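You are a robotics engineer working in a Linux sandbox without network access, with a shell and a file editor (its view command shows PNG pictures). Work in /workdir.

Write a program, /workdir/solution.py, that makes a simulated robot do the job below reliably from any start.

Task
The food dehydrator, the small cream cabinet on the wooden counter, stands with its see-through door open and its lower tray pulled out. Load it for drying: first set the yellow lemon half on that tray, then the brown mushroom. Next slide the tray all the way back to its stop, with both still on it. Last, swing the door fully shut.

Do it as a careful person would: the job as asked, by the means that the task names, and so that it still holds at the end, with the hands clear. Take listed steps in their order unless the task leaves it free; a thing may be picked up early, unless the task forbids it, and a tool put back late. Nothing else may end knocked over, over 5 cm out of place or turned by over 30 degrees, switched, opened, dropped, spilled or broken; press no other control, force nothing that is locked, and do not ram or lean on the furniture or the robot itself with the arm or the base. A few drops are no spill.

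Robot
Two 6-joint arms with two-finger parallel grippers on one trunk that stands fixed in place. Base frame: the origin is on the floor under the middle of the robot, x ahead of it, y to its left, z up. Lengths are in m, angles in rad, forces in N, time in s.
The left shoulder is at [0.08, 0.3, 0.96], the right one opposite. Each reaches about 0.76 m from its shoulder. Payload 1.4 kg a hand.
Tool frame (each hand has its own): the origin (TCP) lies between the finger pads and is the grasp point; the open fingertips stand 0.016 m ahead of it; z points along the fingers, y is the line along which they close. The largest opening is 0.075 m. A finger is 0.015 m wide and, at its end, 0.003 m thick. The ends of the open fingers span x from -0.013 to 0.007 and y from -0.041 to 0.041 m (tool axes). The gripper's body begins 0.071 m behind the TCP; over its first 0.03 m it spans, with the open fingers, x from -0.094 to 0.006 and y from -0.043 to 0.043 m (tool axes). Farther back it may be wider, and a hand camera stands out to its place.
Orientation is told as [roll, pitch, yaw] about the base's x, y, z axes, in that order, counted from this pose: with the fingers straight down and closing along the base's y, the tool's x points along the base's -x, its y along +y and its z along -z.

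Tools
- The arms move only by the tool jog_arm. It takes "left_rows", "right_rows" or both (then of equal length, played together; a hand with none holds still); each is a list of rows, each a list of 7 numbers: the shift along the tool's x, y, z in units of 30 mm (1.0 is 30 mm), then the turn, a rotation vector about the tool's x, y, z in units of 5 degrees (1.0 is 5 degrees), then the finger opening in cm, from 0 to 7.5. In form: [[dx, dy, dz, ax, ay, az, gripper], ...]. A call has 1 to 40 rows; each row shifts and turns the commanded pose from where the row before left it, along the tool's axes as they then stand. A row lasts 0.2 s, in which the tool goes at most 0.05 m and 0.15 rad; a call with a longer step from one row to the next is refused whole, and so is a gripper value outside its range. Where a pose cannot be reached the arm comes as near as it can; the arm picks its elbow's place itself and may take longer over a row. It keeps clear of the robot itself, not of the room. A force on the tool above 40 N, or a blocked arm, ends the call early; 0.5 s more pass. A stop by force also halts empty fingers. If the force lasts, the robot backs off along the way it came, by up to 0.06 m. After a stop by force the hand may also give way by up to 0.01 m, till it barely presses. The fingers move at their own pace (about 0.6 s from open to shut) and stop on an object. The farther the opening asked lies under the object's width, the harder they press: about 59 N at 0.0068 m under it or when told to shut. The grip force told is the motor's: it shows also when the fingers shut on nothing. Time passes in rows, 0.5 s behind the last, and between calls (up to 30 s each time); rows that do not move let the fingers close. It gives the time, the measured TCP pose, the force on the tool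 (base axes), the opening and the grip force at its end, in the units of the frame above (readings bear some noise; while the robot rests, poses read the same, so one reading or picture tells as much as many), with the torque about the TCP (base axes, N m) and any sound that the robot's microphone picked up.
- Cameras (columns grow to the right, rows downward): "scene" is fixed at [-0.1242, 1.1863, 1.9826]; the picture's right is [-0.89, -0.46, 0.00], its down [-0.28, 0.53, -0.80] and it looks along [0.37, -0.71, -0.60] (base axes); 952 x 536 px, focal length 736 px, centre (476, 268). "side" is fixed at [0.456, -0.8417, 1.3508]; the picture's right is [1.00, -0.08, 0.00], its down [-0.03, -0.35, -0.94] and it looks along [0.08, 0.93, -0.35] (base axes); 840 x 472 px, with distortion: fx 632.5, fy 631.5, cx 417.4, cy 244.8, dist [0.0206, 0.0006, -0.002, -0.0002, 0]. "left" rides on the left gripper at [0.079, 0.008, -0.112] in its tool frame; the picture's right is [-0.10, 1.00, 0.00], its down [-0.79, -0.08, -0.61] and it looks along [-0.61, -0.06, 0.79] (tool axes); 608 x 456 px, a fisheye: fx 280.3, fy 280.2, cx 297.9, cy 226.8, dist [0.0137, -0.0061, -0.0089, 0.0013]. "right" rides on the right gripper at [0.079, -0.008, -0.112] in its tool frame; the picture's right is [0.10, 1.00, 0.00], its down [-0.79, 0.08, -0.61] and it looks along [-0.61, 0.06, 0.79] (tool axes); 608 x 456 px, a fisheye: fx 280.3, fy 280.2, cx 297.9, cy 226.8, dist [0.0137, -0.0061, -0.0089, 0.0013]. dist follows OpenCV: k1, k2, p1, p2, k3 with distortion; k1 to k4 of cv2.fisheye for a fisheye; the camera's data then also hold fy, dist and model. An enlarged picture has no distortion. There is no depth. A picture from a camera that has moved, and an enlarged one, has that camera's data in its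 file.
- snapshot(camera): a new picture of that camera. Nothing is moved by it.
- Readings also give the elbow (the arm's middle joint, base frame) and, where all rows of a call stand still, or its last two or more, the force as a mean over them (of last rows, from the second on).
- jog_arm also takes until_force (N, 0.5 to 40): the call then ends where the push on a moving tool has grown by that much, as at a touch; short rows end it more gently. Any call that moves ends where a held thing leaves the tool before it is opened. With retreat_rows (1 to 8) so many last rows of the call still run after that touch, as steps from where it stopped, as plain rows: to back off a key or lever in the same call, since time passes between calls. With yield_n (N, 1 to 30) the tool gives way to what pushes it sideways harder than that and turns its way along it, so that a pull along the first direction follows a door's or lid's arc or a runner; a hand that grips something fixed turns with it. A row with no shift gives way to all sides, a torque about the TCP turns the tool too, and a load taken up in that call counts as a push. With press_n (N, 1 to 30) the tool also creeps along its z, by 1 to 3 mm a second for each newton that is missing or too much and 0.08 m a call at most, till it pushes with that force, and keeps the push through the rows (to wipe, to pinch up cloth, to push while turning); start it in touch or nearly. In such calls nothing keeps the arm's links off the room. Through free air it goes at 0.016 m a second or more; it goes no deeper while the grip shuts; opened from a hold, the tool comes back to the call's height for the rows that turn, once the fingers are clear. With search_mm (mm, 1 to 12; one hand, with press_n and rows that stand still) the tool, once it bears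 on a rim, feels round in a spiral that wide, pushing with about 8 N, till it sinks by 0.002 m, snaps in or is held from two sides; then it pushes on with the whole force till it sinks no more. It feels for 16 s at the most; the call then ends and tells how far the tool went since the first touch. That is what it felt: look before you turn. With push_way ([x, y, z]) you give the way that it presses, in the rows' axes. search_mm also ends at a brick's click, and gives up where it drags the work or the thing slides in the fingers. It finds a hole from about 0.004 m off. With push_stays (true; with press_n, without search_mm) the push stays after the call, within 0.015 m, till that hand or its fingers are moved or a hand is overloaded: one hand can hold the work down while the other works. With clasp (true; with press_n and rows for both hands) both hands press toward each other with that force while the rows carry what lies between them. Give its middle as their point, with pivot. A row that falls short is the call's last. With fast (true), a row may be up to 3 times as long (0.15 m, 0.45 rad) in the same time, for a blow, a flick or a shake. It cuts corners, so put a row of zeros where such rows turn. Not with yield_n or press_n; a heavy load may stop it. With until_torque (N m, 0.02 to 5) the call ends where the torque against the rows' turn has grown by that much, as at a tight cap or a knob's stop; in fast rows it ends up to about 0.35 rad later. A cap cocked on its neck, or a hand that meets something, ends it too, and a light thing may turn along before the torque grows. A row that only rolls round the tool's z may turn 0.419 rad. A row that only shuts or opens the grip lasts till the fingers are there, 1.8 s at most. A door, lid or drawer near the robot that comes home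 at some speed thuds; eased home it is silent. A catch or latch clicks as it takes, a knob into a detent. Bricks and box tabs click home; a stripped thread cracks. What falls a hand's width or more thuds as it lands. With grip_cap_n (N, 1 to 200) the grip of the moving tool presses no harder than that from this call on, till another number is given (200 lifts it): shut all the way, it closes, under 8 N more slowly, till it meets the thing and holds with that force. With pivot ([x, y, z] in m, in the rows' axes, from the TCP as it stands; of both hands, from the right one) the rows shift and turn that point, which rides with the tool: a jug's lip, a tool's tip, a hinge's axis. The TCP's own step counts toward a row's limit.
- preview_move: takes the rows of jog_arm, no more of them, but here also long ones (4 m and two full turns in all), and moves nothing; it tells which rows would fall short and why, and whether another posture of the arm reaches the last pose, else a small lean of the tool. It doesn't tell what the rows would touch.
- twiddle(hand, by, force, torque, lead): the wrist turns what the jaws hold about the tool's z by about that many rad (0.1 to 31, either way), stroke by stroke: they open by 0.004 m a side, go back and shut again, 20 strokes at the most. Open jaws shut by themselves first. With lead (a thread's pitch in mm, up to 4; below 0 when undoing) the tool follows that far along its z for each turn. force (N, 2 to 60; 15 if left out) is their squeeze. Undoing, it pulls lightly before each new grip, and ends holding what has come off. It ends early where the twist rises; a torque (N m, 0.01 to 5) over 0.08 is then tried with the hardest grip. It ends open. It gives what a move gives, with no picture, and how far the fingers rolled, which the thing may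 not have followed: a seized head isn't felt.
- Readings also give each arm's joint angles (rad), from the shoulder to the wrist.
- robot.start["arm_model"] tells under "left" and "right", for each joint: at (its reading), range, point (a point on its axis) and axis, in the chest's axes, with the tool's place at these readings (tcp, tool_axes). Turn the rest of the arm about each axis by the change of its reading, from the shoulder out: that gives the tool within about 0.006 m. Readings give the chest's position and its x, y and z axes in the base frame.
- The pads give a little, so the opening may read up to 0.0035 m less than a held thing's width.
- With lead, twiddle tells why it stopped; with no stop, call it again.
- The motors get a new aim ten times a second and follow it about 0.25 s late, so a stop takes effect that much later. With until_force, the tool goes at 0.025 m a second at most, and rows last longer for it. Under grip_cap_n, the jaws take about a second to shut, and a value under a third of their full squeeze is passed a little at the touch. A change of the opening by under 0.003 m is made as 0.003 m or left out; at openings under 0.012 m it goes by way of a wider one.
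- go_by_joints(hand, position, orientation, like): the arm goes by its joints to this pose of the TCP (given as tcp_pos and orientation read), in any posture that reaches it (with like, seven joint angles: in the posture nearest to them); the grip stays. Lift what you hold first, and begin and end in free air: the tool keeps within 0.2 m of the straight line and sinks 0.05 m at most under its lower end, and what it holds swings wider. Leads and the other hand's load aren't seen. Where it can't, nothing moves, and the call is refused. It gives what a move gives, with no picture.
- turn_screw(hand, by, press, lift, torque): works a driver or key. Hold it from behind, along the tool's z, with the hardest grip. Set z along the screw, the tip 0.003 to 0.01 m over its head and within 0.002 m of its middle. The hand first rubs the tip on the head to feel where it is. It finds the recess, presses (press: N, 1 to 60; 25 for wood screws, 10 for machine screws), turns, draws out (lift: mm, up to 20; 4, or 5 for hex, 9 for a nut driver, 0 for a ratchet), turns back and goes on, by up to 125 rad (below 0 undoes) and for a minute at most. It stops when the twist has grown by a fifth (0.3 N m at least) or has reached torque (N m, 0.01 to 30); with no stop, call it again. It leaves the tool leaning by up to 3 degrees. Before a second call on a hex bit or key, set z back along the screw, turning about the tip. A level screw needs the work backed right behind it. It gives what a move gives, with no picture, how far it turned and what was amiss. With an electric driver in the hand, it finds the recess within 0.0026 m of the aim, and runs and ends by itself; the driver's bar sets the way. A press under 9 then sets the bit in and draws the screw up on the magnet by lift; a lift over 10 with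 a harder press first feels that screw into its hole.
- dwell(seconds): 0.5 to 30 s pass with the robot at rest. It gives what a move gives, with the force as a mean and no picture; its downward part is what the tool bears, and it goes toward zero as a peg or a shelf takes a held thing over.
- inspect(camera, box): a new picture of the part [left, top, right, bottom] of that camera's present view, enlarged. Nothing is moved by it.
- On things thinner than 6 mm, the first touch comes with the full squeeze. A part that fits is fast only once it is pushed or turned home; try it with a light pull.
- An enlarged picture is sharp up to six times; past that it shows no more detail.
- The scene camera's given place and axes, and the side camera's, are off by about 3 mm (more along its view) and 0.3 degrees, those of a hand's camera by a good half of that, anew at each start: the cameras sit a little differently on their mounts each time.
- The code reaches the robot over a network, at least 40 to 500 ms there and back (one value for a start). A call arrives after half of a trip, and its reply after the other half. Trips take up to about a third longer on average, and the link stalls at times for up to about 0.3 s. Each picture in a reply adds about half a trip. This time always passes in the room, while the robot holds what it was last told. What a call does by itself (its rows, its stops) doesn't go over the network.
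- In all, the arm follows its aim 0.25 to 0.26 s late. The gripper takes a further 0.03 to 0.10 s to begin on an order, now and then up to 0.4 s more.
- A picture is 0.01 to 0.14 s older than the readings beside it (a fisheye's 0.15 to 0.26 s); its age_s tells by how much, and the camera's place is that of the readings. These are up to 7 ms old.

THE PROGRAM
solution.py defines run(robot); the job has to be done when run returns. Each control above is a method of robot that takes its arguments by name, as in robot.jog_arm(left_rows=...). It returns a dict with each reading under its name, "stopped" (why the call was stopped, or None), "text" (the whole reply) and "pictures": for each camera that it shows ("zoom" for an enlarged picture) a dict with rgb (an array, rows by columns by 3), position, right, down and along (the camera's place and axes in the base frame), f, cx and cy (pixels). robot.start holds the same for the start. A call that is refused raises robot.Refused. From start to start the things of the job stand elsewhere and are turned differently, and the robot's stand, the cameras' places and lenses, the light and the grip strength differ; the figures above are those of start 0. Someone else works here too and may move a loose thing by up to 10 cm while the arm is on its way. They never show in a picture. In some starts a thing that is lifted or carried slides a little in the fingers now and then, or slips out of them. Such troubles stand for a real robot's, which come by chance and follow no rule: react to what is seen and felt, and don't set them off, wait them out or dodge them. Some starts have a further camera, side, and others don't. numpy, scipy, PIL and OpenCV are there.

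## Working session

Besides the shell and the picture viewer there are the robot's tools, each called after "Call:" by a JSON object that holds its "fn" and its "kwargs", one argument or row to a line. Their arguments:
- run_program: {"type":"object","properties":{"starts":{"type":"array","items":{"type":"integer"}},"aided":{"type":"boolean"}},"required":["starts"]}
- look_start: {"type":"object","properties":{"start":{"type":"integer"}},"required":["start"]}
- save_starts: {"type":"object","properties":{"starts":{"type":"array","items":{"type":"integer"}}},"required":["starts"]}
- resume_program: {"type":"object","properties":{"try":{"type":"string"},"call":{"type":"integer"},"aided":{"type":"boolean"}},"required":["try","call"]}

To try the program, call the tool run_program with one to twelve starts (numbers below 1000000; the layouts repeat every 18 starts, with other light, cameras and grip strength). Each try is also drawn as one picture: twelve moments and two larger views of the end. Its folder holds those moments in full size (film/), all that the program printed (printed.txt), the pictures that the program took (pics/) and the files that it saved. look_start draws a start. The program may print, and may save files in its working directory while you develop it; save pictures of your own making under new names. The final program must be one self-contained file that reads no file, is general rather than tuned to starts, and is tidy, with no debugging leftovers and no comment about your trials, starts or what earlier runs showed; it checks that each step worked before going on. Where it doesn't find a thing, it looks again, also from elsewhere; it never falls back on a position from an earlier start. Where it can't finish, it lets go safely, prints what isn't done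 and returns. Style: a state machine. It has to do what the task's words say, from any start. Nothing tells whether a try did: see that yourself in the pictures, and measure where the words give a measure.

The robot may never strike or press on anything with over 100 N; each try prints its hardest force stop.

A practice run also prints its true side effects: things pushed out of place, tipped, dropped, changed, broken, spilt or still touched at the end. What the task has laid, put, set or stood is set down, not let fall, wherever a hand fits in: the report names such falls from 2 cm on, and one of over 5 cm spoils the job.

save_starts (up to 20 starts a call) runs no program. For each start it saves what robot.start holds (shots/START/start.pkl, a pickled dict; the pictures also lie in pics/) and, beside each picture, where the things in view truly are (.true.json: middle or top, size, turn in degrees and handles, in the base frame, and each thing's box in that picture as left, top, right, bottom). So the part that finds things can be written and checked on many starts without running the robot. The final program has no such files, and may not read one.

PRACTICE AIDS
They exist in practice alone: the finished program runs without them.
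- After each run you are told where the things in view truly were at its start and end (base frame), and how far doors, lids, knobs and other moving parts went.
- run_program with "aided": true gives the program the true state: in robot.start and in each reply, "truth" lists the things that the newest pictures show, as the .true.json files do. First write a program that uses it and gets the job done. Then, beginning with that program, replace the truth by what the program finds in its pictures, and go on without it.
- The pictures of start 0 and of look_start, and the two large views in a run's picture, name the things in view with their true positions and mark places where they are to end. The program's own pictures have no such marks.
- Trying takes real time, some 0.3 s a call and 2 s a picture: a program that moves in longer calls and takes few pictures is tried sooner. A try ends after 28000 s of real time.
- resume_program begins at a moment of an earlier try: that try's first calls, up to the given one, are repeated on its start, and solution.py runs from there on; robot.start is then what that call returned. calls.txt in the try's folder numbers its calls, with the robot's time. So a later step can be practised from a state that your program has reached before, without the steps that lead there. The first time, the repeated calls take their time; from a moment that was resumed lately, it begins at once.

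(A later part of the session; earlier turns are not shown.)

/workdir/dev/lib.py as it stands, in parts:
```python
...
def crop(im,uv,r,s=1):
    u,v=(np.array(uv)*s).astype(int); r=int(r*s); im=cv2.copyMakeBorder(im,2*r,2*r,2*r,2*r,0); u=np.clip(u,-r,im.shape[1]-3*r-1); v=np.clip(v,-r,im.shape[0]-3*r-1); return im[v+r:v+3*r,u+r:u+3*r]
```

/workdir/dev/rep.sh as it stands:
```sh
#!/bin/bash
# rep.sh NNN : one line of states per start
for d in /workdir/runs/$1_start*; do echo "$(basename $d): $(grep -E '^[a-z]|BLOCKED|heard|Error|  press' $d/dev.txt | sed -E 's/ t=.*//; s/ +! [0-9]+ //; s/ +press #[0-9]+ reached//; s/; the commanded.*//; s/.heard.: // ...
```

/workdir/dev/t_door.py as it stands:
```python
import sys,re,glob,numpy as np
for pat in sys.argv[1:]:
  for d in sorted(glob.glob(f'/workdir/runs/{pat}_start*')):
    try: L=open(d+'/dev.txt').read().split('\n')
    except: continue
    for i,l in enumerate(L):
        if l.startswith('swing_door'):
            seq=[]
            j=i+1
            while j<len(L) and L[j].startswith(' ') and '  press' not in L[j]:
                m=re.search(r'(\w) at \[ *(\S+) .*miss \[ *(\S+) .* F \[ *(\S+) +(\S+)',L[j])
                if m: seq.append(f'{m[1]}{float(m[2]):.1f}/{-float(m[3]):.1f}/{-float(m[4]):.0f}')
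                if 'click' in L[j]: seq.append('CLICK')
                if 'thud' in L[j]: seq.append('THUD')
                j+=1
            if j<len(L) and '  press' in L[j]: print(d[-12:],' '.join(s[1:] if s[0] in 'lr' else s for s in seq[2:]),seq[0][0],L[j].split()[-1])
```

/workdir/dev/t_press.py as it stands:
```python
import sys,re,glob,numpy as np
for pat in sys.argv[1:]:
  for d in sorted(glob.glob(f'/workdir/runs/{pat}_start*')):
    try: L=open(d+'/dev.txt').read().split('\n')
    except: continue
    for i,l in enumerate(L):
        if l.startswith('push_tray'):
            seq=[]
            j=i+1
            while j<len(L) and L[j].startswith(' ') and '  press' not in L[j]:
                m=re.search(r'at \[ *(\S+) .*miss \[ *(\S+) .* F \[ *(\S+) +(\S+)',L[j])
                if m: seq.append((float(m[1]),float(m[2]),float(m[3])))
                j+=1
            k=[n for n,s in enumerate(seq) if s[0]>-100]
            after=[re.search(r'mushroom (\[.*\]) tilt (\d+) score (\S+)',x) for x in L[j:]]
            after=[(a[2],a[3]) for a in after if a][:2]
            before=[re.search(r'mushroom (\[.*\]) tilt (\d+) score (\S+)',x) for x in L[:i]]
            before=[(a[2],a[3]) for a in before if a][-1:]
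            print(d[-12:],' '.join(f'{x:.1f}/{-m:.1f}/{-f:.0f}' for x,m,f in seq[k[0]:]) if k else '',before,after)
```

Call:
{"fn": "run_program", "kwargs": {
  "starts": [179,180,181,182,183,184,185,186,187]
}}

```text
start 179: the program ran to its end; ended at 285 s after 119 calls; force stops 0; side effects: none; picture: runs/049_start179/film.png
truly, at the start (base frame, m): lemon half middle [0.64, -0.279, 0.915], turned -176.0 degrees; lower dehydrator tray mesh top [0.69, -0.02, 0.943], turned -90.0 degrees; mushroom middle [0.681, -0.519, 0.922], turned -163.0 degrees; lower dehydrator tray middle [0.687, -0.02, 0.943], slid to 0.16 (shut 0.0, open 0.17); dehydrator door middle [0.576, 0.161, 1.0], turned to 108.0 degrees (shut 0.0, open 110.0); tumble dryer start button middle [0.501, 0.365, 0.76], slid to -0.0 (shut 0.0, open 0.002); tumble dryer power button middle [0.501, 0.47, 0.76], slid to -0.0 (shut 0.0, open 0.002); empty ginger ale can middle [0.6, -0.553, 0.944], turned -90.0 degrees; tumble dryer program dial middle [0.493, 0.625, 0.776], turned to 0.0 degrees (shut 0.0, open 315.0); empty lemonade can middle [0.61, -0.638, 0.944], turned -90.0 degrees; dehydrator dial middle [0.709, -0.11, 1.13], turned to 0.0 degrees (shut 0.0, open 180.0)
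truly, at the end (base frame, m): mushroom middle [0.77, 0.01, 0.967], turned -77.0 degrees; lower dehydrator tray middle [0.847, -0.02, 0.943], slid to 0.0 (shut 0.0, open 0.17); dehydrator door middle [0.714, -0.025, 1.0], turned to 0.0 degrees (shut 0.0, open 110.0); dehydrator dial middle [0.709, -0.11, 1.13], turned to 0.0 degrees (shut 0.0, open 180.0); tumble dryer start button middle [0.501, 0.365, 0.76], slid to -0.0 (shut 0.0, open 0.002); upper dehydrator tray middle [0.847, -0.02, 1.018], slid to 0.0 (shut 0.0, open 0.17); food dehydrator middle [0.85, -0.02, 1.03], turned -90.0 degrees; tumble dryer power button middle [0.501, 0.47, 0.76], slid to -0.0 (shut 0.0, open 0.002)
truly, parts that move: lower dehydrator tray slides from 0 (shut) to 170 (open) mm: 160 at the start, -0 to 160 on the way, 0 at the end; dehydrator door turns from 0 (shut) to 110 (open) degrees: 108 at the start, 0 to 108 on the way, 0 at the end; tumble dryer start button slides from 0 (shut) to 2 (open) mm: -0 at the start, -0 to -0 on the way, -0 at the end; tumble dryer power button slides from 0 (shut) to 2 (open) mm: -0 at the start, -0 to -0 on the way, -0 at the end; tumble dryer program dial turns from 0 (shut) to 315 (open) degrees: 0 at the start, 0 to 0 on the way, 0 at the end; dehydrator dial turns from 0 (shut) to 180 (open) degrees: 0 at the start, 0 to 0 on the way, 0 at the end; upper dehydrator tray slides from 0 (shut) to 170 (open) mm: 0 at the start, 0 to 0 on the way, 0 at the end; clothes peg jaw turns from 0 (shut) to 14 (open) degrees: -0 at the start, -0 to -0 on the way, -0 at the end
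the right arm: stopped in row 24 (right hand): the held thing left the tool; the commanded pose is now the measured one
the right arm: stopped in row 18 (right hand): the held thing left the tool; the commanded pose is now the measured one

start 180: the program ran to its end; ended at 287 s after 118 calls; force stops 0; side effects: none; picture: runs/049_start180/film.png
truly, at the start (base frame, m): lemon half middle [0.588, -0.134, 0.915], turned -30.0 degrees; lower dehydrator tray mesh top [0.69, 0.03, 0.943], turned -90.0 degrees; mushroom middle [0.684, -0.282, 0.922], turned -33.0 degrees; lower dehydrator tray middle [0.687, 0.03, 0.943], slid to 0.16 (shut 0.0, open 0.17); dehydrator door middle [0.576, 0.211, 1.0], turned to 108.0 degrees (shut 0.0, open 110.0); empty ginger ale can middle [0.6, -0.396, 0.944], turned -90.0 degrees; tumble dryer start button middle [0.501, 0.415, 0.76], slid to -0.0 (shut 0.0, open 0.002); empty lemonade can middle [0.61, -0.481, 0.944], turned -90.0 degrees; tumble dryer power button middle [0.501, 0.52, 0.76], slid to -0.0 (shut 0.0, open 0.002); rechargeable battery middle [0.68, -0.611, 0.907], turned -90.0 degrees; tumble dryer program dial middle [0.493, 0.675, 0.776], turned to 0.0 degrees (shut 0.0, open 315.0)
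truly, at the end (base frame, m): lower dehydrator tray middle [0.847, 0.03, 0.943], slid to 0.0 (shut 0.0, open 0.17); dehydrator door middle [0.714, 0.025, 1.0], turned to 0.0 degrees (shut 0.0, open 110.0); dehydrator dial middle [0.709, -0.06, 1.13], turned to 0.0 degrees (shut 0.0, open 180.0); empty ginger ale can middle [0.6, -0.396, 0.944], turned -90.0 degrees; tumble dryer start button middle [0.501, 0.415, 0.76], slid to -0.0 (shut 0.0, open 0.002); upper dehydrator tray middle [0.847, 0.03, 1.018], slid to 0.0 (shut 0.0, open 0.17); tumble dryer power button middle [0.501, 0.52, 0.76], slid to -0.0 (shut 0.0, open 0.002); food dehydrator middle [0.85, 0.03, 1.03], turned -90.0 degrees; empty lemonade can middle [0.61, -0.481, 0.944], turned -90.0 degrees
truly, parts that move: lower dehydrator tray slides from 0 (shut) to 170 (open) mm: 160 at the start, -0 to 160 on the way, 0 at the end; dehydrator door turns from 0 (shut) to 110 (open) degrees: 108 at the start, 0 to 108 on the way, 0 at the end; tumble dryer start button slides from 0 (shut) to 2 (open) mm: -0 at the start, -0 to -0 on the way, -0 at the end; tumble dryer power button slides from 0 (shut) to 2 (open) mm: -0 at the start, -0 to -0 on the way, -0 at the end; tumble dryer program dial turns from 0 (shut) to 315 (open) degrees: 0 at the start, 0 to 0 on the way, 0 at the end; dehydrator dial turns from 0 (shut) to 180 (open) degrees: 0 at the start, 0 to 0 on the way, 0 at the end; upper dehydrator tray slides from 0 (shut) to 170 (open) mm: 0 at the start, 0 to 0 on the way, 0 at the end; clothes peg jaw turns from 0 (shut) to 14 (open) degrees: -0 at the start, -0 to -0 on the way, -0 at the end

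start 181: the program ran to its end; ended at 304 s after 149 calls; force stops 0; side effects: none; picture: runs/049_start181/film.png
truly, at the start (base frame, m): lemon half middle [0.698, -0.176, 0.915], turned 33.0 degrees; lower dehydrator tray mesh top [0.74, -0.02, 0.943], turned -90.0 degrees; mushroom middle [0.59, -0.198, 0.922], turned 121.0 degrees; lower dehydrator tray middle [0.737, -0.02, 0.943], slid to 0.16 (shut 0.0, open 0.17); dehydrator door middle [0.626, 0.161, 1.0], turned to 108.0 degrees (shut 0.0, open 110.0); tumble dryer start button middle [0.551, 0.365, 0.76], slid to -0.0 (shut 0.0, open 0.002); tumble dryer power button middle [0.551, 0.47, 0.76], slid to -0.0 (shut 0.0, open 0.002); empty ginger ale can middle [0.65, -0.343, 0.944], turned -90.0 degrees; empty lemonade can middle [0.66, -0.428, 0.944], turned -90.0 degrees; tumble dryer program dial middle [0.543, 0.625, 0.776], turned to 0.0 degrees (shut 0.0, open 315.0); rechargeable battery middle [0.73, -0.558, 0.907], turned -90.0 degrees
truly, at the end (base frame, m): lemon half middle [0.835, 0.008, 0.959], turned 19.0 degrees; lower dehydrator tray middle [0.897, -0.02, 0.943], slid to 0.0 (shut 0.0, open 0.17); dehydrator door middle [0.765, -0.025, 1.0], turned to 0.0 degrees (shut 0.0, open 110.0); empty ginger ale can middle [0.65, -0.343, 0.944], turned -90.0 degrees; dehydrator dial middle [0.759, -0.11, 1.13], turned to 0.0 degrees (shut 0.0, open 180.0); empty lemonade can middle [0.66, -0.428, 0.944], turned -90.0 degrees; tumble dryer start button middle [0.551, 0.365, 0.76], slid to -0.0 (shut 0.0, open 0.002); upper dehydrator tray middle [0.897, -0.02, 1.018], slid to 0.0 (shut 0.0, open 0.17); food dehydrator middle [0.9, -0.02, 1.03], turned -90.0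 degrees; tumble dryer power button middle [0.551, 0.47, 0.76], slid to -0.0 (shut 0.0, open 0.002)
truly, parts that move: lower dehydrator tray slides from 0 (shut) to 170 (open) mm: 160 at the start, -0 to 160 on the way, 0 at the end; dehydrator door turns from 0 (shut) to 110 (open) degrees: 108 at the start, -0 to 108 on the way, 0 at the end; tumble dryer start button slides from 0 (shut) to 2 (open) mm: -0 at the start, -0 to -0 on the way, -0 at the end; tumble dryer power button slides from 0 (shut) to 2 (open) mm: -0 at the start, -0 to -0 on the way, -0 at the end; tumble dryer program dial turns from 0 (shut) to 315 (open) degrees: 0 at the start, 0 to 0 on the way, 0 at the end; dehydrator dial turns from 0 (shut) to 180 (open) degrees: 0 at the start, 0 to 0 on the way, 0 at the end; upper dehydrator tray slides from 0 (shut) to 170 (open) mm: 0 at the start, 0 to 0 on the way, 0 at the end; can crusher lever turns from 0 (shut) to 104 (open) degrees: -0 at the start, -0 to -0 on the way, -0 at the end

start 182: the program ran to its end; ended at 308 s after 131 calls; force stops 0; side effects: none; picture: runs/049_start182/film.png
truly, at the start (base frame, m): lemon half middle [0.646, -0.318, 0.915], turned 23.0 degrees; lower dehydrator tray mesh top [0.69, 0.03, 0.943], turned -90.0 degrees; mushroom middle [0.523, -0.403, 0.922], turned 171.0 degrees; lower dehydrator tray middle [0.687, 0.03, 0.943], slid to 0.16 (shut 0.0, open 0.17); dehydrator door middle [0.576, 0.211, 1.0], turned to 108.0 degrees (shut 0.0, open 110.0); tumble dryer start button middle [0.501, 0.415, 0.76], slid to -0.0 (shut 0.0, open 0.002); empty ginger ale can middle [0.6, -0.475, 0.944], turned -90.0 degrees; tumble dryer power button middle [0.501, 0.52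, 0.76], slid to -0.0 (shut 0.0, open 0.002); empty lemonade can middle [0.61, -0.56, 0.944], turned -90.0 degrees; tumble dryer program dial middle [0.493, 0.675, 0.776], turned to 0.0 degrees (shut 0.0, open 315.0)
truly, at the end (base frame, m): lower dehydrator tray middle [0.847, 0.03, 0.943], slid to 0.0 (shut 0.0, open 0.17); dehydrator door middle [0.715, 0.025, 1.0], turned to 0.0 degrees (shut 0.0, open 110.0); dehydrator dial middle [0.709, -0.06, 1.13], turned to 0.0 degrees (shut 0.0, open 180.0); tumble dryer start button middle [0.501, 0.415, 0.76], slid to -0.0 (shut 0.0, open 0.002); upper dehydrator tray middle [0.847, 0.03, 1.018], slid to 0.0 (shut 0.0, open 0.17); empty ginger ale can middle [0.6, -0.475, 0.944], turned -90.0 degrees; food dehydrator middle [0.85, 0.03, 1.03], turned -90.0 degrees; tumble dryer power button middle [0.501, 0.52, 0.76], slid to -0.0 (shut 0.0, open 0.002)
truly, parts that move: lower dehydrator tray slides from 0 (shut) to 170 (open) mm: 160 at the start, -0 to 160 on the way, 0 at the end; dehydrator door turns from 0 (shut) to 110 (open) degrees: 108 at the start, 0 to 108 on the way, 0 at the end; tumble dryer start button slides from 0 (shut) to 2 (open) mm: -0 at the start, -0 to -0 on the way, -0 at the end; tumble dryer power button slides from 0 (shut) to 2 (open) mm: -0 at the start, -0 to -0 on the way, -0 at the end; tumble dryer program dial turns from 0 (shut) to 315 (open) degrees: 0 at the start, 0 to 0 on the way, 0 at the end; dehydrator dial turns from 0 (shut) to 180 (open) degrees: 0 at the start, 0 to 0 on the way, 0 at the end; charger switch turns from -7 (shut) to 7 (open) degrees: -7 at the start, -7 to -7 on the way, -7 at the end; left charger contact slides from 0 (shut) to 7 (open) mm: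 -0 at the start, -0 to -0 on the way, -0 at the end
the right arm: stopped in row 5 (right hand): the held thing left the tool; the commanded pose is now the measured one

start 183: the program ran to its end; ended at 384 s after 169 calls; force stops 0; side effects: none; picture: runs/049_start183/film.png
truly, at the start (base frame, m): lemon half middle [0.551, -0.16, 0.915], turned -25.0 degrees; lower dehydrator tray mesh top [0.69, -0.02, 0.943], turned -90.0 degrees; mushroom middle [0.526, -0.287, 0.922], turned 159.0 degrees; lower dehydrator tray middle [0.687, -0.02, 0.943], slid to 0.16 (shut 0.0, open 0.17); dehydrator door middle [0.576, 0.161, 1.0], turned to 108.0 degrees (shut 0.0, open 110.0); tumble dryer start button middle [0.501, 0.365, 0.76], slid to -0.0 (shut 0.0, open 0.002); empty ginger ale can middle [0.6, -0.347, 0.944], turned -90.0 degrees; tumble dryer power button middle [0.501, 0.47, 0.76], slid to -0.0 (shut 0.0, open 0.002); empty lemonade can middle [0.61, -0.432, 0.944], turned -90.0 degrees; tumble dryer program dial middle [0.493, 0.625, 0.776], turned to 0.0 degrees (shut 0.0, open 315.0); rechargeable battery middle [0.68, -0.562, 0.907], turned -90.0 degrees; rechargeable battery middle [0.692, -0.602, 0.907], turned -81.0 degrees; dehydrator dial middle [0.709, -0.11, 1.13], turned to 0.0 degrees (shut 0.0, open 180.0); rechargeable battery middle [0.68, -0.642, 0.907], turned -72.0 degrees
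truly, at the end (base frame, m): lower dehydrator tray middle [0.847, -0.02, 0.943], slid to 0.0 (shut 0.0, open 0.17); dehydrator door middle [0.715, -0.025, 1.0], turned to 0.0 degrees (shut 0.0, open 110.0); empty ginger ale can middle [0.6, -0.347, 0.944], turned -90.0 degrees; dehydrator dial middle [0.709, -0.11, 1.13], turned to 0.0 degrees (shut 0.0, open 180.0); empty lemonade can middle [0.61, -0.432, 0.944], turned -90.0 degrees; tumble dryer start button middle [0.501, 0.365, 0.76], slid to -0.0 (shut 0.0, open 0.002); upper dehydrator tray middle [0.847, -0.02, 1.018], slid to 0.0 (shut 0.0, open 0.17); tumble dryer power button middle [0.501, 0.47, 0.76], slid to -0.0 (shut 0.0, open 0.002); food dehydrator middle [0.85, -0.02, 1.03], turned -90.0 degrees
truly, parts that move: lower dehydrator tray slides from 0 (shut) to 170 (open) mm: 160 at the start, -0 to 160 on the way, 0 at the end; dehydrator door turns from 0 (shut) to 110 (open) degrees: 108 at the start, -0 to 108 on the way, 0 at the end; tumble dryer start button slides from 0 (shut) to 2 (open) mm: -0 at the start, -0 to -0 on the way, -0 at the end; tumble dryer power button slides from 0 (shut) to 2 (open) mm: -0 at the start, -0 to -0 on the way, -0 at the end; tumble dryer program dial turns from 0 (shut) to 315 (open) degrees: 0 at the start, 0 to 0 on the way, 0 at the end; dehydrator dial turns from 0 (shut) to 180 (open) degrees: 0 at the start, 0 to 0 on the way, 0 at the end; upper dehydrator tray slides from 0 (shut) to 170 (open) mm: 0 at the start, 0 to 0 on the way, 0 at the end; clothes peg jaw turns from 0 (shut) to 14 (open) degrees: -0 at the start, -0 to -0 on the way, -0 at the end

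start 184: the program ran to its end; ended at 287 s after 115 calls; force stops 0; side effects: none; picture: runs/049_start184/film.png
truly, at the start (base frame, m): lemon half middle [0.58, -0.27, 0.915], turned -115.0 degrees; lower dehydrator tray mesh top [0.69, 0.03, 0.943], turned -90.0 degrees; mushroom middle [0.684, -0.286, 0.922], turned -48.0 degrees; lower dehydrator tray middle [0.687, 0.03, 0.943], slid to 0.16 (shut 0.0, open 0.17); dehydrator door middle [0.576, 0.211, 1.0], turned to 108.0 degrees (shut 0.0, open 110.0); tumble dryer start button middle [0.501, 0.415, 0.76], slid to -0.0 (shut 0.0, open 0.002); empty ginger ale can middle [0.6, -0.47, 0.944], turned -90.0 degrees; tumble dryer power button middle [0.501, 0.52, 0.76], slid to -0.0 (shut 0.0, open 0.002); empty lemonade can middle [0.61, -0.555, 0.944], turned -90.0 degrees; tumble dryer program dial middle [0.493, 0.675, 0.776], turned to 0.0 degrees (shut 0.0, open 315.0)
truly, at the end (base frame, m): lemon half middle [0.788, 0.061, 0.959], turned -84.0 degrees; lower dehydrator tray middle [0.847, 0.03, 0.943], slid to 0.0 (shut 0.0, open 0.17); dehydrator door middle [0.715, 0.025, 1.0], turned to 0.0 degrees (shut 0.0, open 110.0); dehydrator dial middle [0.709, -0.06, 1.13], turned to 0.0 degrees (shut 0.0, open 180.0); tumble dryer start button middle [0.501, 0.415, 0.76], slid to -0.0 (shut 0.0, open 0.002); upper dehydrator tray middle [0.847, 0.03, 1.018], slid to 0.0 (shut 0.0, open 0.17); empty ginger ale can middle [0.6, -0.47, 0.944], turned -90.0 degrees; tumble dryer power button middle [0.501, 0.52, 0.76], slid to -0.0 (shut 0.0, open 0.002); food dehydrator middle [0.85, 0.03, 1.03], turned -90.0 degrees
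truly, parts that move: lower dehydrator tray slides from 0 (shut) to 170 (open) mm: 160 at the start, -0 to 160 on the way, 0 at the end; dehydrator door turns from 0 (shut) to 110 (open) degrees: 108 at the start, -0 to 108 on the way, 0 at the end; tumble dryer start button slides from 0 (shut) to 2 (open) mm: -0 at the start, -0 to -0 on the way, -0 at the end; tumble dryer power button slides from 0 (shut) to 2 (open) mm: -0 at the start, -0 to -0 on the way, -0 at the end; tumble dryer program dial turns from 0 (shut) to 315 (open) degrees: 0 at the start, 0 to 0 on the way, 0 at the end; dehydrator dial turns from 0 (shut) to 180 (open) degrees: 0 at the start, 0 to 0 on the way, 0 at the end; upper dehydrator tray slides from 0 (shut) to 170 (open) mm: 0 at the start, 0 to 0 on the way, 0 at the end; clothes peg jaw turns from 0 (shut) to 14 (open) degrees: -0 at the start, -0 to -0 on the way, -0 at the end

start 185: the program ran to its end; ended at 267 s after 109 calls; force stops 0; side effects: none; picture: runs/049_start185/film.png
truly, at the start (base frame, m): lemon half middle [0.616, -0.079, 0.915], turned 55.0 degrees; lower dehydrator tray mesh top [0.69, 0.13, 0.943], turned -90.0 degrees; mushroom middle [0.568, -0.248, 0.922], turned 50.0 degrees; lower dehydrator tray middle [0.687, 0.13, 0.943], slid to 0.16 (shut 0.0, open 0.17); dehydrator door middle [0.576, 0.311, 1.0], turned to 108.0 degrees (shut 0.0, open 110.0); empty ginger ale can middle [0.6, -0.335, 0.944], turned -90.0 degrees; empty lemonade can middle [0.61, -0.42, 0.944], turned -90.0 degrees; tumble dryer start button middle [0.501, 0.515, 0.76], slid to -0.0 (shut 0.0, open 0.002); rechargeable battery middle [0.68, -0.55, 0.907], turned -90.0 degrees; tumble dryer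 power button middle [0.501, 0.62, 0.76], slid to -0.0 (shut 0.0, open 0.002); rechargeable battery middle [0.692, -0.59, 0.907], turned -81.0 degrees; rechargeable battery middle [0.68, -0.63, 0.907], turned -72.0 degrees
truly, at the end (base frame, m): lower dehydrator tray middle [0.847, 0.13, 0.943], slid to 0.0 (shut 0.0, open 0.17); dehydrator door middle [0.714, 0.125, 1.0], turned to 0.0 degrees (shut 0.0, open 110.0); dehydrator dial middle [0.709, 0.04, 1.13], turned to 0.0 degrees (shut 0.0, open 180.0); tumble dryer start button middle [0.501, 0.515, 0.76], slid to -0.0 (shut 0.0, open 0.002); empty ginger ale can middle [0.6, -0.335, 0.944], turned -90.0 degrees; upper dehydrator tray middle [0.847, 0.13, 1.018], slid to 0.0 (shut 0.0, open 0.17); tumble dryer power button middle [0.501, 0.62, 0.76], slid to -0.0 (shut 0.0, open 0.002); food dehydrator middle [0.85, 0.13, 1.03], turned -90.0 degrees
truly, parts that move: lower dehydrator tray slides from 0 (shut) to 170 (open) mm: 160 at the start, -0 to 160 on the way, 0 at the end; dehydrator door turns from 0 (shut) to 110 (open) degrees: 108 at the start, -0 to 108 on the way, 0 at the end; tumble dryer start button slides from 0 (shut) to 2 (open) mm: -0 at the start, -0 to -0 on the way, -0 at the end; tumble dryer power button slides from 0 (shut) to 2 (open) mm: -0 at the start, -0 to -0 on the way, -0 at the end; dehydrator dial turns from 0 (shut) to 180 (open) degrees: 0 at the start, 0 to 0 on the way, 0 at the end; upper dehydrator tray slides from 0 (shut) to 170 (open) mm: 0 at the start, 0 to 0 on the way, 0 at the end; charger switch turns from -7 (shut) to 7 (open) degrees: -7 at the start, -7 to -7 on the way, -7 at the end; left charger contact slides from 0 (shut) to 7 (open) mm: -0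 at the start, -0 to -0 on the way, -0 at the end

start 186: the program ran to its end; ended at 240 s after 104 calls; force stops 0; side effects: none; picture: runs/049_start186/film.png
truly, at the start (base frame, m): lemon half middle [0.535, -0.222, 0.915], turned 136.0 degrees; lower dehydrator tray mesh top [0.64, 0.03, 0.943], turned -90.0 degrees; mushroom middle [0.597, -0.33, 0.922], turned 122.0 degrees; lower dehydrator tray middle [0.637, 0.03, 0.943], slid to 0.16 (shut 0.0, open 0.17); dehydrator door middle [0.526, 0.211, 1.0], turned to 108.0 degrees (shut 0.0, open 110.0); tumble dryer start button middle [0.451, 0.415, 0.76], slid to -0.0 (shut 0.0, open 0.002); empty ginger ale can middle [0.55, -0.477, 0.944], turned -90.0 degrees; tumble dryer power button middle [0.451, 0.52, 0.76], slid to -0.0 (shut 0.0, open 0.002); empty lemonade can middle [0.56, -0.562, 0.944], turned -90.0 degrees; tumble dryer program dial middle [0.443, 0.675, 0.776], turned to 0.0 degrees (shut 0.0, open 315.0); upper dehydrator tray middle [0.797, 0.03, 1.018], slid to 0.0 (shut 0.0, open 0.17); dehydrator dial middle [0.659, -0.06, 1.13], turned to 0.0 degrees (shut 0.0, open 180.0)
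truly, at the end (base frame, m): dehydrator door middle [0.664, 0.025, 1.0], turned to 0.0 degrees (shut 0.0, open 110.0); dehydrator dial middle [0.659, -0.06, 1.13], turned to 0.0 degrees (shut 0.0, open 180.0); tumble dryer start button middle [0.451, 0.415, 0.76], slid to -0.0 (shut 0.0, open 0.002); empty ginger ale can middle [0.55, -0.477, 0.944], turned -90.0 degrees; tumble dryer power button middle [0.451, 0.52, 0.76], slid to -0.0 (shut 0.0, open 0.002); food dehydrator middle [0.8, 0.03, 1.03], turned -90.0 degrees
truly, parts that move: lower dehydrator tray slides from 0 (shut) to 170 (open) mm: 160 at the start, -0 to 160 on the way, 0 at the end; dehydrator door turns from 0 (shut) to 110 (open) degrees: 108 at the start, -0 to 108 on the way, 0 at the end; tumble dryer start button slides from 0 (shut) to 2 (open) mm: -0 at the start, -0 to -0 on the way, -0 at the end; tumble dryer power button slides from 0 (shut) to 2 (open) mm: -0 at the start, -0 to -0 on the way, -0 at the end; tumble dryer program dial turns from 0 (shut) to 315 (open) degrees: 0 at the start, 0 to 0 on the way, 0 at the end; upper dehydrator tray slides from 0 (shut) to 170 (open) mm: 0 at the start, 0 to 0 on the way, 0 at the end; dehydrator dial turns from 0 (shut) to 180 (open) degrees: 0 at the start, 0 to 0 on the way, 0 at the end; clothes peg jaw turns from 0 (shut) to 14 (open) degrees: -0 at the start, -0 to -0 on the way, -0 at the end

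start 187: the program ran to its end; ended at 348 s after 141 calls; force stops 0; side effects: none; picture: runs/049_start187/film.png
truly, at the start (base frame, m): lemon half middle [0.628, -0.33, 0.915], turned 144.0 degrees; lower dehydrator tray mesh top [0.69, -0.07, 0.943], turned -90.0 degrees; mushroom middle [0.531, -0.491, 0.922], turned 59.0 degrees; lower dehydrator tray middle [0.687, -0.07, 0.943], slid to 0.16 (shut 0.0, open 0.17); dehydrator door middle [0.576, 0.111, 1.0], turned to 108.0 degrees (shut 0.0, open 110.0); tumble dryer start button middle [0.501, 0.315, 0.76], slid to -0.0 (shut 0.0, open 0.002); tumble dryer power button middle [0.501, 0.42, 0.76], slid to -0.0 (shut 0.0, open 0.002); tumble dryer program dial middle [0.493, 0.575, 0.776], turned to 0.0 degrees (shut 0.0, open 315.0); empty ginger ale can middle [0.6, -0.6, 0.944], turned -90.0 degrees; dehydrator dial middle [0.709, -0.16, 1.13], turned to 0.0 degrees (shut 0.0, open 180.0); empty lemonade can middle [0.61, -0.685, 0.944], turned -90.0 degrees
truly, at the end (base frame, m): dehydrator door middle [0.715, -0.075, 1.0], turned to 0.0 degrees (shut 0.0, open 110.0); dehydrator dial middle [0.709, -0.16, 1.13], turned to 0.0 degrees (shut 0.0, open 180.0); tumble dryer start button middle [0.501, 0.315, 0.76], slid to -0.0 (shut 0.0, open 0.002); tumble dryer power button middle [0.501, 0.42, 0.76], slid to -0.0 (shut 0.0, open 0.002); food dehydrator middle [0.85, -0.07, 1.03], turned -90.0 degrees; empty ginger ale can middle [0.6, -0.6, 0.944], turned -90.0 degrees
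truly, parts that move: lower dehydrator tray slides from 0 (shut) to 170 (open) mm: 160 at the start, -0 to 160 on the way, 0 at the end; dehydrator door turns from 0 (shut) to 110 (open) degrees: 108 at the start, 0 to 108 on the way, 0 at the end; tumble dryer start button slides from 0 (shut) to 2 (open) mm: -0 at the start, -0 to -0 on the way, -0 at the end; tumble dryer power button slides from 0 (shut) to 2 (open) mm: -0 at the start, -0 to -0 on the way, -0 at the end; tumble dryer program dial turns from 0 (shut) to 315 (open) degrees: 0 at the start, 0 to 0 on the way, 0 at the end; dehydrator dial turns from 0 (shut) to 180 (open) degrees: 0 at the start, 0 to 0 on the way, 0 at the end; upper dehydrator tray slides from 0 (shut) to 170 (open) mm: 0 at the start, 0 to 0 on the way, 0 at the end; clothes peg jaw turns from 0 (shut) to 14 (open) degrees: -0 at the start, -0 to -0 on the way, -0 at the end
the right arm: stopped in row 10 (right hand): the held thing left the tool; the commanded pose is now the measured one
```

```bash
cd /workdir/dev; ./rep.sh 049; python3 t_press.py 049; python3 t_door.py 049; python3 - <<'E'
from PIL import Image
import glob
W=Image.new('RGB',(6*300,3*230))
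for n,d in enumerate(sorted(glob.glob('/workdir/runs/049_start*'))):
    fs=sorted(glob.glob(d+'/pics/*_right.png'))
    for c,f in enumerate(fs[-2:]):
        W.paste(Image.open(f).convert('RGB').crop((220,110,450,286)).rotate(180).resize((300,230),Image.LANCZOS),((n%3*2+c)*300,n//3*230))
W.save('/tmp/m.png')
E
```

```text
049_start179: locate survey approach close_in take carry    BLOCKED the right arm: stopped in row 24 (right hand): the held thing left the tool recover survey approach close_in take carry    BLOCKED the right arm: stopped in row 18 (right hand): the held thing left the tool recover carry set_down survey push_tray  -2.2 locate survey swing_door check_door swing_door {'click'}  6.8 check_door end 283.1 
049_start180: locate PICK survey approach close_in PICK survey push_tray {'thud'}  -0.9 locate survey swing_door {'click'}  4.8 check_door end 284.8 
049_start181: locate PICK PICK survey push_tray {'thud'}  -0.2 locate survey look_again locate survey look_again locate survey look_again locate survey swing_door check_door swing_door {'click'}  4.8 check_door end 302.6 
049_start182: locate survey approach close_in PICK survey approach close_in PICK    BLOCKED the right arm: stopped in row 5 (right hand): the held thing left the tool recover carry set_down survey push_tray  -0.0 locate survey swing_door {'click'}  7.2 check_door end 306.5 
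049_start183: locate PICK PICK survey push_tray  1.4 locate survey push_tray  -0.3 locate survey push_tray  1.3 locate survey swing_door check_door swing_door {'click'}  8.1 check_door end 382.5 
049_start184: locate PICK survey approach close_in PICK survey push_tray  -0.5 locate survey swing_door {'click'}  6.4 check_door end 284.3 
049_start185: locate PICK PICK survey push_tray  -1.7 locate survey swing_door {'click'}  6.5 check_door end 264.0 
049_start186: locate PICK PICK survey push_tray  -4.4 locate survey swing_door {'click'}  5.4 check_door end 238.4 
049_start187: locate survey approach close_in take carry    BLOCKED the right arm: stopped in row 10 (right hand): the held thing left the tool recover survey approach close_in PICK PICK survey push_tray {'thud'}  -1.8 locate survey swing_door check_door swing_door {'click'}  7.5 check_door end 344.7 
049_start179 -75.8/1.9/9 -4.5/2.6/10 -2.5/2.6/10 -1.0/2.3/9 0.6/1.9/11 1.3/2.4/10 2.6/2.3/10 3.7/2.4/13 3.9/3.4/17 [('0', '0.79')] [('81', '0.80')]
049_start180 -73.3/-0.5/8 -1.6/-0.2/9 0.8/-0.6/8 2.0/-0.6/8 3.0/-0.4/9 4.3/-0.5/10 5.2/-0.2/14 5.3/0.9/16 [('0', '0.83')] [('0', '0.77')]
049_start181 -74.6/0.8/9 -2.7/0.9/12 -0.3/0.4/11 1.6/-0.2/11 2.5/0.1/9 3.6/0.2/10 5.6/-0.7/10 5.9/0.2/17 6.0/1.4/22 [('0', '0.75')] [('0', '0.19'), ('170', '0.14')]
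049_start182 -75.1/1.2/7 -3.9/2.0/10 -0.5/0.6/8 0.7/0.6/9 1.2/1.3/7 3.7/0.1/9 4.9/0.0/9 5.4/0.7/11 5.9/1.5/16 6.1/2.4/17 [('45', '0.84')] [('0', '0.92')]
049_start183 -77.6/3.8/9 -5.0/3.2/10 -2.5/2.7/11 -1.5/2.9/11 -0.9/3.5/10 0.9/2.9/10 2.0/3.0/11 3.1/3.1/10 4.0/3.4/11 5.8/2.7/11 7.0/2.7/10 7.3/3.6/14 7.5/4.7/19 [('0', '0.67')] [('0', '0.65'), ('0', '0.68')]
049_start183 -39.8/-0.0/4 -22.1/0.3/5 -10.1/-0.8/6 -1.4/-0.5/5 -1.3/-0.6/6 1.6/-1.4/4 2.6/-0.6/6 4.5/-0.7/6 5.7/-0.1/12 5.9/1.5/15 [('0', '0.65')] [('0', '0.68'), ('170', '0.58')]
049_start183 -39.4/-0.4/5 -21.9/0.1/6 -10.4/-0.4/6 -1.1/-0.7/6 -1.1/-0.7/5 1.7/-1.5/6 4.1/-1.5/6 6.5/-1.6/6 7.0/0.3/14 7.4/2.3/19 [('0', '0.68')] [('170', '0.58')]
049_start184 -76.8/2.9/10 -5.4/3.6/11 -2.8/2.9/12 -1.4/2.7/19 0.3/2.2/12 1.4/2.4/12 2.8/2.2/13 4.1/2.1/11 4.6/2.7/12 5.3/3.2/18 5.7/4.1/21 [('0', '0.86')] [('0', '0.83')]
049_start185 -78.2/4.3/9 -6.0/4.1/11 -3.6/3.7/13 -2.6/3.9/10 -1.3/3.8/12 -0.2/4.0/11 0.5/4.5/12 2.6/3.6/13 3.4/4.0/12 4.1/4.4/16 4.2/5.5/15 4.4/6.5/16 [('0', '0.80')] [('0', '0.74')]
049_start186 -75.2/1.4/6 -3.5/1.6/8 -2.1/2.2/7 -0.0/1.3/6 0.6/1.9/7 1.6/2.1/10 1.8/3.1/11 [('0', '0.79')] [('0', '0.75')]
049_start187 -73.6/-0.3/9 -1.4/-0.4/10 0.9/-0.7/10 1.8/-0.5/10 3.9/-1.4/11 4.1/-0.4/15 4.3/0.6/17 [('0', '0.72')] [('0', '0.47')]
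049_start179 CLICK -38.3/0.6/8 -35.8/0.1/6 -34.7/0.9/7 -31.9/-0.2/7 -30.1/-0.2/8 -27.6/-0.9/7 -26.6/-0.1/9 -23.7/-1.2/9 -23.3/0.2/8 -23.1/1.8/9 -22.9/3.4/10 r 6.8
049_start180 CLICK -35.6/0.2/12 -33.2/-0.2/-0 -31.8/0.2/8 -30.6/0.7/7 -27.8/-0.3/14 -26.1/-0.2/8 -24.0/-0.4/9 -23.0/0.3/8 -22.8/1.9/10 -22.6/3.5/11 l 4.8
049_start181 CLICK -36.9/0.7/10 -34.2/-0.0/14 -31.9/-0.5/8 -30.9/0.3/8 -29.0/0.2/7 -27.1/0.1/8 -24.0/-1.1/8 -23.6/0.3/9 -23.5/1.9/11 -23.4/3.6/13 r 4.8
049_start182 CLICK -37.7/2.2/8 -36.3/2.8/7 -35.0/3.3/7 -32.7/2.9/8 -30.4/2.4/7 -29.2/3.0/8 -26.6/2.2/7 -25.4/2.7/8 -22.9/2.1/8 -21.0/2.0/8 -20.6/3.4/10 -20.4/5.0/10 -20.2/6.5/11 l 7.2
049_start183 CLICK -38.1/0.3/7 -35.7/-0.1/8 -34.0/0.0/7 -32.5/0.3/8 -31.3/0.9/8 -28.9/0.3/8 -27.7/0.9/8 -25.8/0.8/7 -24.3/1.1/9 -22.3/0.9/9 -22.2/2.5/8 -21.7/3.9/9 r 8.1
049_start184 CLICK -35.2/-0.2/-6 -34.6/1.2/3 -31.6/-0.0/1 -29.7/-0.1/7 -27.2/-0.8/8 -26.0/-0.3/9 -23.6/-0.9/8 -22.0/-0.7/9 -21.6/0.7/10 -21.4/2.3/12 -21.0/3.8/13 l 6.4
049_start185 CLICK -39.0/3.1/6 -36.6/2.6/6 -35.5/3.3/7 -32.9/2.5/7 -30.4/1.9/7 -28.0/1.2/7 -26.3/1.3/1 -24.1/1.0/7 -22.1/0.8/7 -21.8/2.3/10 -21.7/4.0/11 -21.4/5.5/13 l 6.5
049_start186 CLICK -37.5/0.8/8 -35.6/0.9/-1 -34.8/1.9/6 -32.7/1.5/7 -31.5/2.2/7 -30.6/3.0/9 -29.0/3.2/5 -27.5/3.5/8 -25.8/3.7/7 -23.9/3.6/8 -23.9/5.4/8 -23.3/6.6/0 l 5.4
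049_start187 CLICK -38.8/1.0/7 -35.8/-0.1/8 -33.7/-0.4/7 -32.6/0.3/8 -29.6/-0.9/8 -27.4/-1.2/7 -26.2/-0.7/6 -24.7/-0.4/8 -22.8/-0.4/7 -22.5/1.0/9 -22.4/2.7/9 r 7.5
```

View /tmp/m.png

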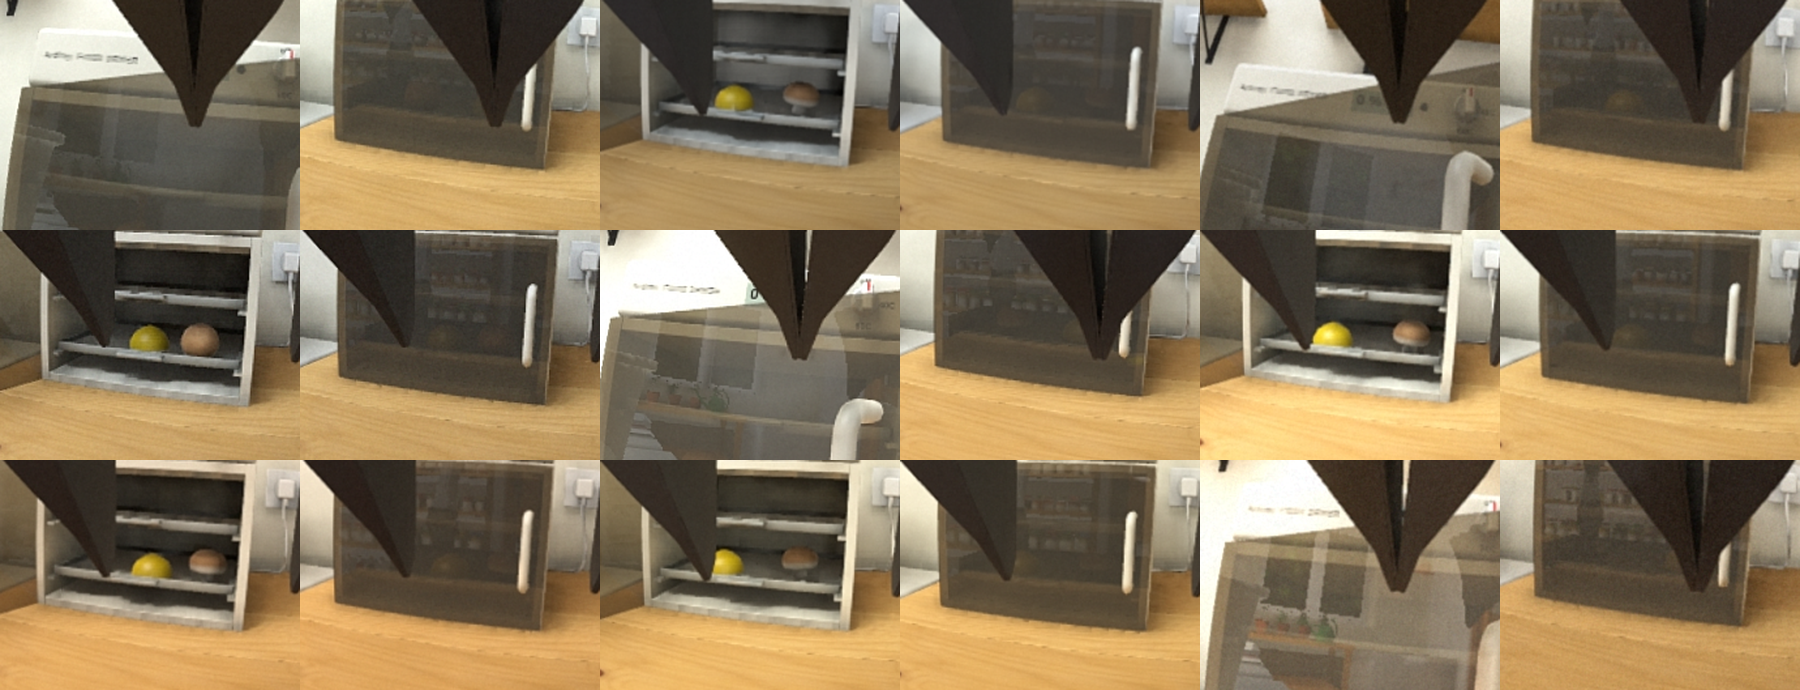

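```bash
cd /workdir/runs; grep -v sight_cab 049_start179/dev.txt | cut -c1-170 | sed -n 8,75p; grep find_tray 049_start18*/dev.txt | awk '{print $1,$4}' | sed 's/049_start//; s/.dev.txt://' | tr '\n' ';'
```

```text
    find_food #8 mushroom [ -38.9 -499.4   24.2] tilt 0 score 0.81 
approach t=8.6 mt None
    open_to #9 75.0 w 75.0 f 0.1
    follow #10 r at [-124.5 -259.4   56. ] [ 2.  47.5] miss [0.2 1.1 3.2] F [-5.4 -0.4 -1.2] w 75.0 f 0.1
close_in t=22.1 mt None grasp [ 1.8 47.5] app [-38.9  -1.3  38.9] merit 24
    spot_food #11 lemon half [ -82.7 -260.8   16.8] tilt 0 [-3.5 -1.6  1.9] 
    follow #12 r at [-127.8 -262.1   51.2] [ 2.  47.2] miss [ 0.4  0.  -3.4] F [ 0.7  1.3 -0.2] w 75.0 f 0.1
    follow #13 r at [-106.1 -260.8   36.8] [ 1.8 47.7] miss [0.7 0.6 3.6] F [-5.7 -0.5 -0.4] w 75.0 f 0.0
    follow #14 r at [ -98.8 -260.6   25.6] [ 2. 48.] miss [-1.7  0.5  2.1] F [-5.4 -0.8 -1. ] w 75.0 f 0.2
    follow #15 r at [ -91.3 -261.1   17.1] [ 1.9 48. ] miss [-2.  -0.1  1.4] F [-5.8  0.5  0.1] w 75.0 f 0.1
    spot_food #16 lemon half [ -82.7 -264.1   16.5] tilt 0 [ 0.  -3.3 -0.3] 
take t=29.1 mt None
    open_to #18 58.8 w 60.0 f 0.1
    open_to #19 50.2 w 54.5 f 5.5
    follow #20 r at [ -93.7 -262.    45.2] [ 1.8 47.9] miss [-4.2 -0.3 -5.3] F [ 0.6  0.9 -2.5] w 54.5 f 5.2
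carry t=36.4 mt None
    spot_food #21 lemon half [ -85.9 -259.1   41.5] tilt 0 [-0.5  3.9 -1.2] 
    ! 22 {'stopped': 'stopped in row 24 (right hand): the held thing left the tool; the commanded pose is now the measured one', 'stopped in row 24 (right hand)': 'the he
   BLOCKED the right arm: stopped in row 24 (right hand): the held thing left the tool; the commanded pose is now the measured one
recover t=47.2 mt None
    follow #23 r at [-86.5 -52.4 105.3] [21.2 49.1] miss [0.6 0.3 1.3] F [-3.9 -1.1 -0.8] w 49.5 f 0.0
    open_to #24 70.8 w 70.5 f 0.0
survey t=50.0 mt None
    follow #25 r at [-300.  -258.5  172.3] [10.3 42.3] miss [0.  1.5 2.3] F [2.8 1.4 2.1] w 70.5 f 0.1
    find_tray #28 160 true None
    find_cans #28 [[-111.0, -612.0], [-123.0, -528.0], [-81.0, -678.0]]
    find_food #28 lemon half [-69.8 -59.2  58.9] tilt 0 score 1.03 
    find_food #28 mushroom [ -38.6 -498.7   23.8] tilt 0 score 0.82 
approach t=55.3 mt None
    open_to #29 64.0 w 63.5 f 0.0
    follow #30 r at [ -63.4 -460.5   62.2] [-57.   57.5] miss [-0.1 -0.  -3.9] F [-6.8  0.4 -1.7] w 63.5 f 0.2
close_in t=72.9 mt None grasp [-57.1  57.5] app [-21.1  32.6  38.9] merit 7
    spot_food #31 mushroom [ -42.3 -499.1   25.2] tilt 0 [-3.7 -0.3  1.4] 
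    follow #32 r at [ -68.1 -459.9   61.3] [-57.7  56.8] miss [-1.1  0.9 -6.3] F [ 7.  -0.7 -0.4] w 63.5 f 0.0
    follow #33 r at [ -55.  -479.9   53.8] [-56.9  58.1] miss [ 0.4 -1.2  7.6] F [-3.8  1.2 -0.5] w 63.5 f 0.1
    follow #34 r at [ -52.4 -484.2   38.1] [-57.2  57.9] miss [-2.2  2.7  1.7] F [-2.   0.8  1.6] w 63.5 f 0.1
    follow #35 r at [ -46.2 -491.8   34.2] [-57.1  58.2] miss [-0.2  1.7  5.6] F [-9.2  2.2 -1.7] w 63.5 f 0.1
    spot_food #36 mushroom [ -41.2 -500.1   24.1] tilt 0 [ 1.1 -1.  -1.1] 
    follow #37 r at [ -54.3 -480.5   39.8] [-57.1  57.9] miss [-1.8  2.1 -2. ] F [ 8.7 -1.1  0.2] w 63.5 f 0.0
    follow #38 r at [ -48.3 -487.6   37.7] [-57.   57.9] miss [-0.   1.5  3.8] F [-9.8  2.1 -1.4] w 63.5 f 0.0
    follow #39 r at [ -47.7 -490.3   33.9] [-57.1  57.9] miss [-1.3  1.8  3.5] F [2.1 0.5 3.6] w 63.5 f 0.0
    follow #40 r at [ -45.8 -493.1   32.7] [-56.6  58.1] miss [-0.9  1.4  5.2] F [-2.   1.7  0.5] w 63.5 f 0.0
    spot_food #41 mushroom [ -40.4 -501.6   24.5] tilt 0 [ 0.9 -1.5  0.4] 
take t=85.7 mt None
    open_to #43 52.0 w 51.6 f 0.1
    open_to #44 46.8 w 47.1 f 2.7
    follow #45 r at [ -45.9 -490.2   61.5] [-56.5  58.6] miss [-3.   3.9 -1. ] F [-8.7  0.3 -2.5] w 47.1 f 2.8
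carry t=91.8 mt None
    spot_food #46 mushroom None  
    ! 48 {'stopped': 'stopped in row 18 (right hand): the held thing left the tool; the commanded pose is now the measured one', 'stopped in row 18 (right hand)': 'the he
   BLOCKED the right arm: stopped in row 18 (right hand): the held thing left the tool; the commanded pose is now the measured one
recover t=109.3 mt None
    follow #49 r at [-123.8  -13.6  118.8] [19.4 58.3] miss [-0.3 -0.2  0. ] F [-1.7 -0.9 -3. ] w 46.9 f 1.9
carry t=110.8 mt None
    spot_food #50 mushroom [-119.1  -10.4  107.7] tilt 0 [-3.4  1.5  2.3] 
    follow #51 r at [-85.3  43.   98.1] [17.4 58. ] miss [ 0.   0.8 -1.2] F [-7.3 -6.1 -2.7] w 46.9 f 1.5
set_down t=117.2 mt None spot [-79.   46.7  43. ] [17.3 58.1] merit 23 held [-5.2  2.5  5.4]
    spot_food #52 mushroom [-69.2  49.4  92.2] tilt 1 [ 9.6  1.8 -0.8] 
    follow #53 r at [-96.6  40.   82.9] [17.1 57.4] miss [-1.7 -0.3 -5.1] F [12.8  7.   1.8] w 46.9 f 1.8
    follow #54 r at [-93.7  40.   76.2] [17.1 57.9] miss [ 1.2 -0.3 -3.8] F [1.2 1.1 1.9] w 46.9 f 2.1
    follow #55 r at [-94.   41.8  74.7] [17.3 58.2] miss [0.9 1.5 1.6] F [6.4 3.3 1.6] w 46.9 f 1.7
    open_to #56 64.0 w 63.9 f 0.2
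    follow #57 r at [-95.6  41.  106.1] [17.6 58.7] miss [-0.7  0.7  6.1] F [-7.2 -5.1 -2.7] w 63.9 f 0.0
survey t=125.5 mt None
    follow #58 r at [-298.6 -260.2  170.7] [10.6 42. ] miss [ 1.4 -0.2  0.7] F [-1.9  0.9 -2.7] w 63.9 f 0.1
    find_tray #61 160 true None
    find_cans #61 [[-111.0, -612.0], [-123.0, -528.0], [-87.0, -672.0]]
    find_food #61 lemon half [-69.8 -59.2  58.8] tilt 0 score 1.04 
180 160;180 160;180 160;180 160;180 0;181 162;181 160;181 160;181 0;181 0;181 0;181 0;182 160;182 160;182 160;182 160;182 160;182 0;183 160;183 160;183 160;183 6;183 6;183 6;184 160;184 160;184 160;184 160;184 0;185 160;185 160;185 160;185 0;186 160;186 160;186 160;186 0;187 160;187 160;187 160;187 160;187 160;187 0;
```

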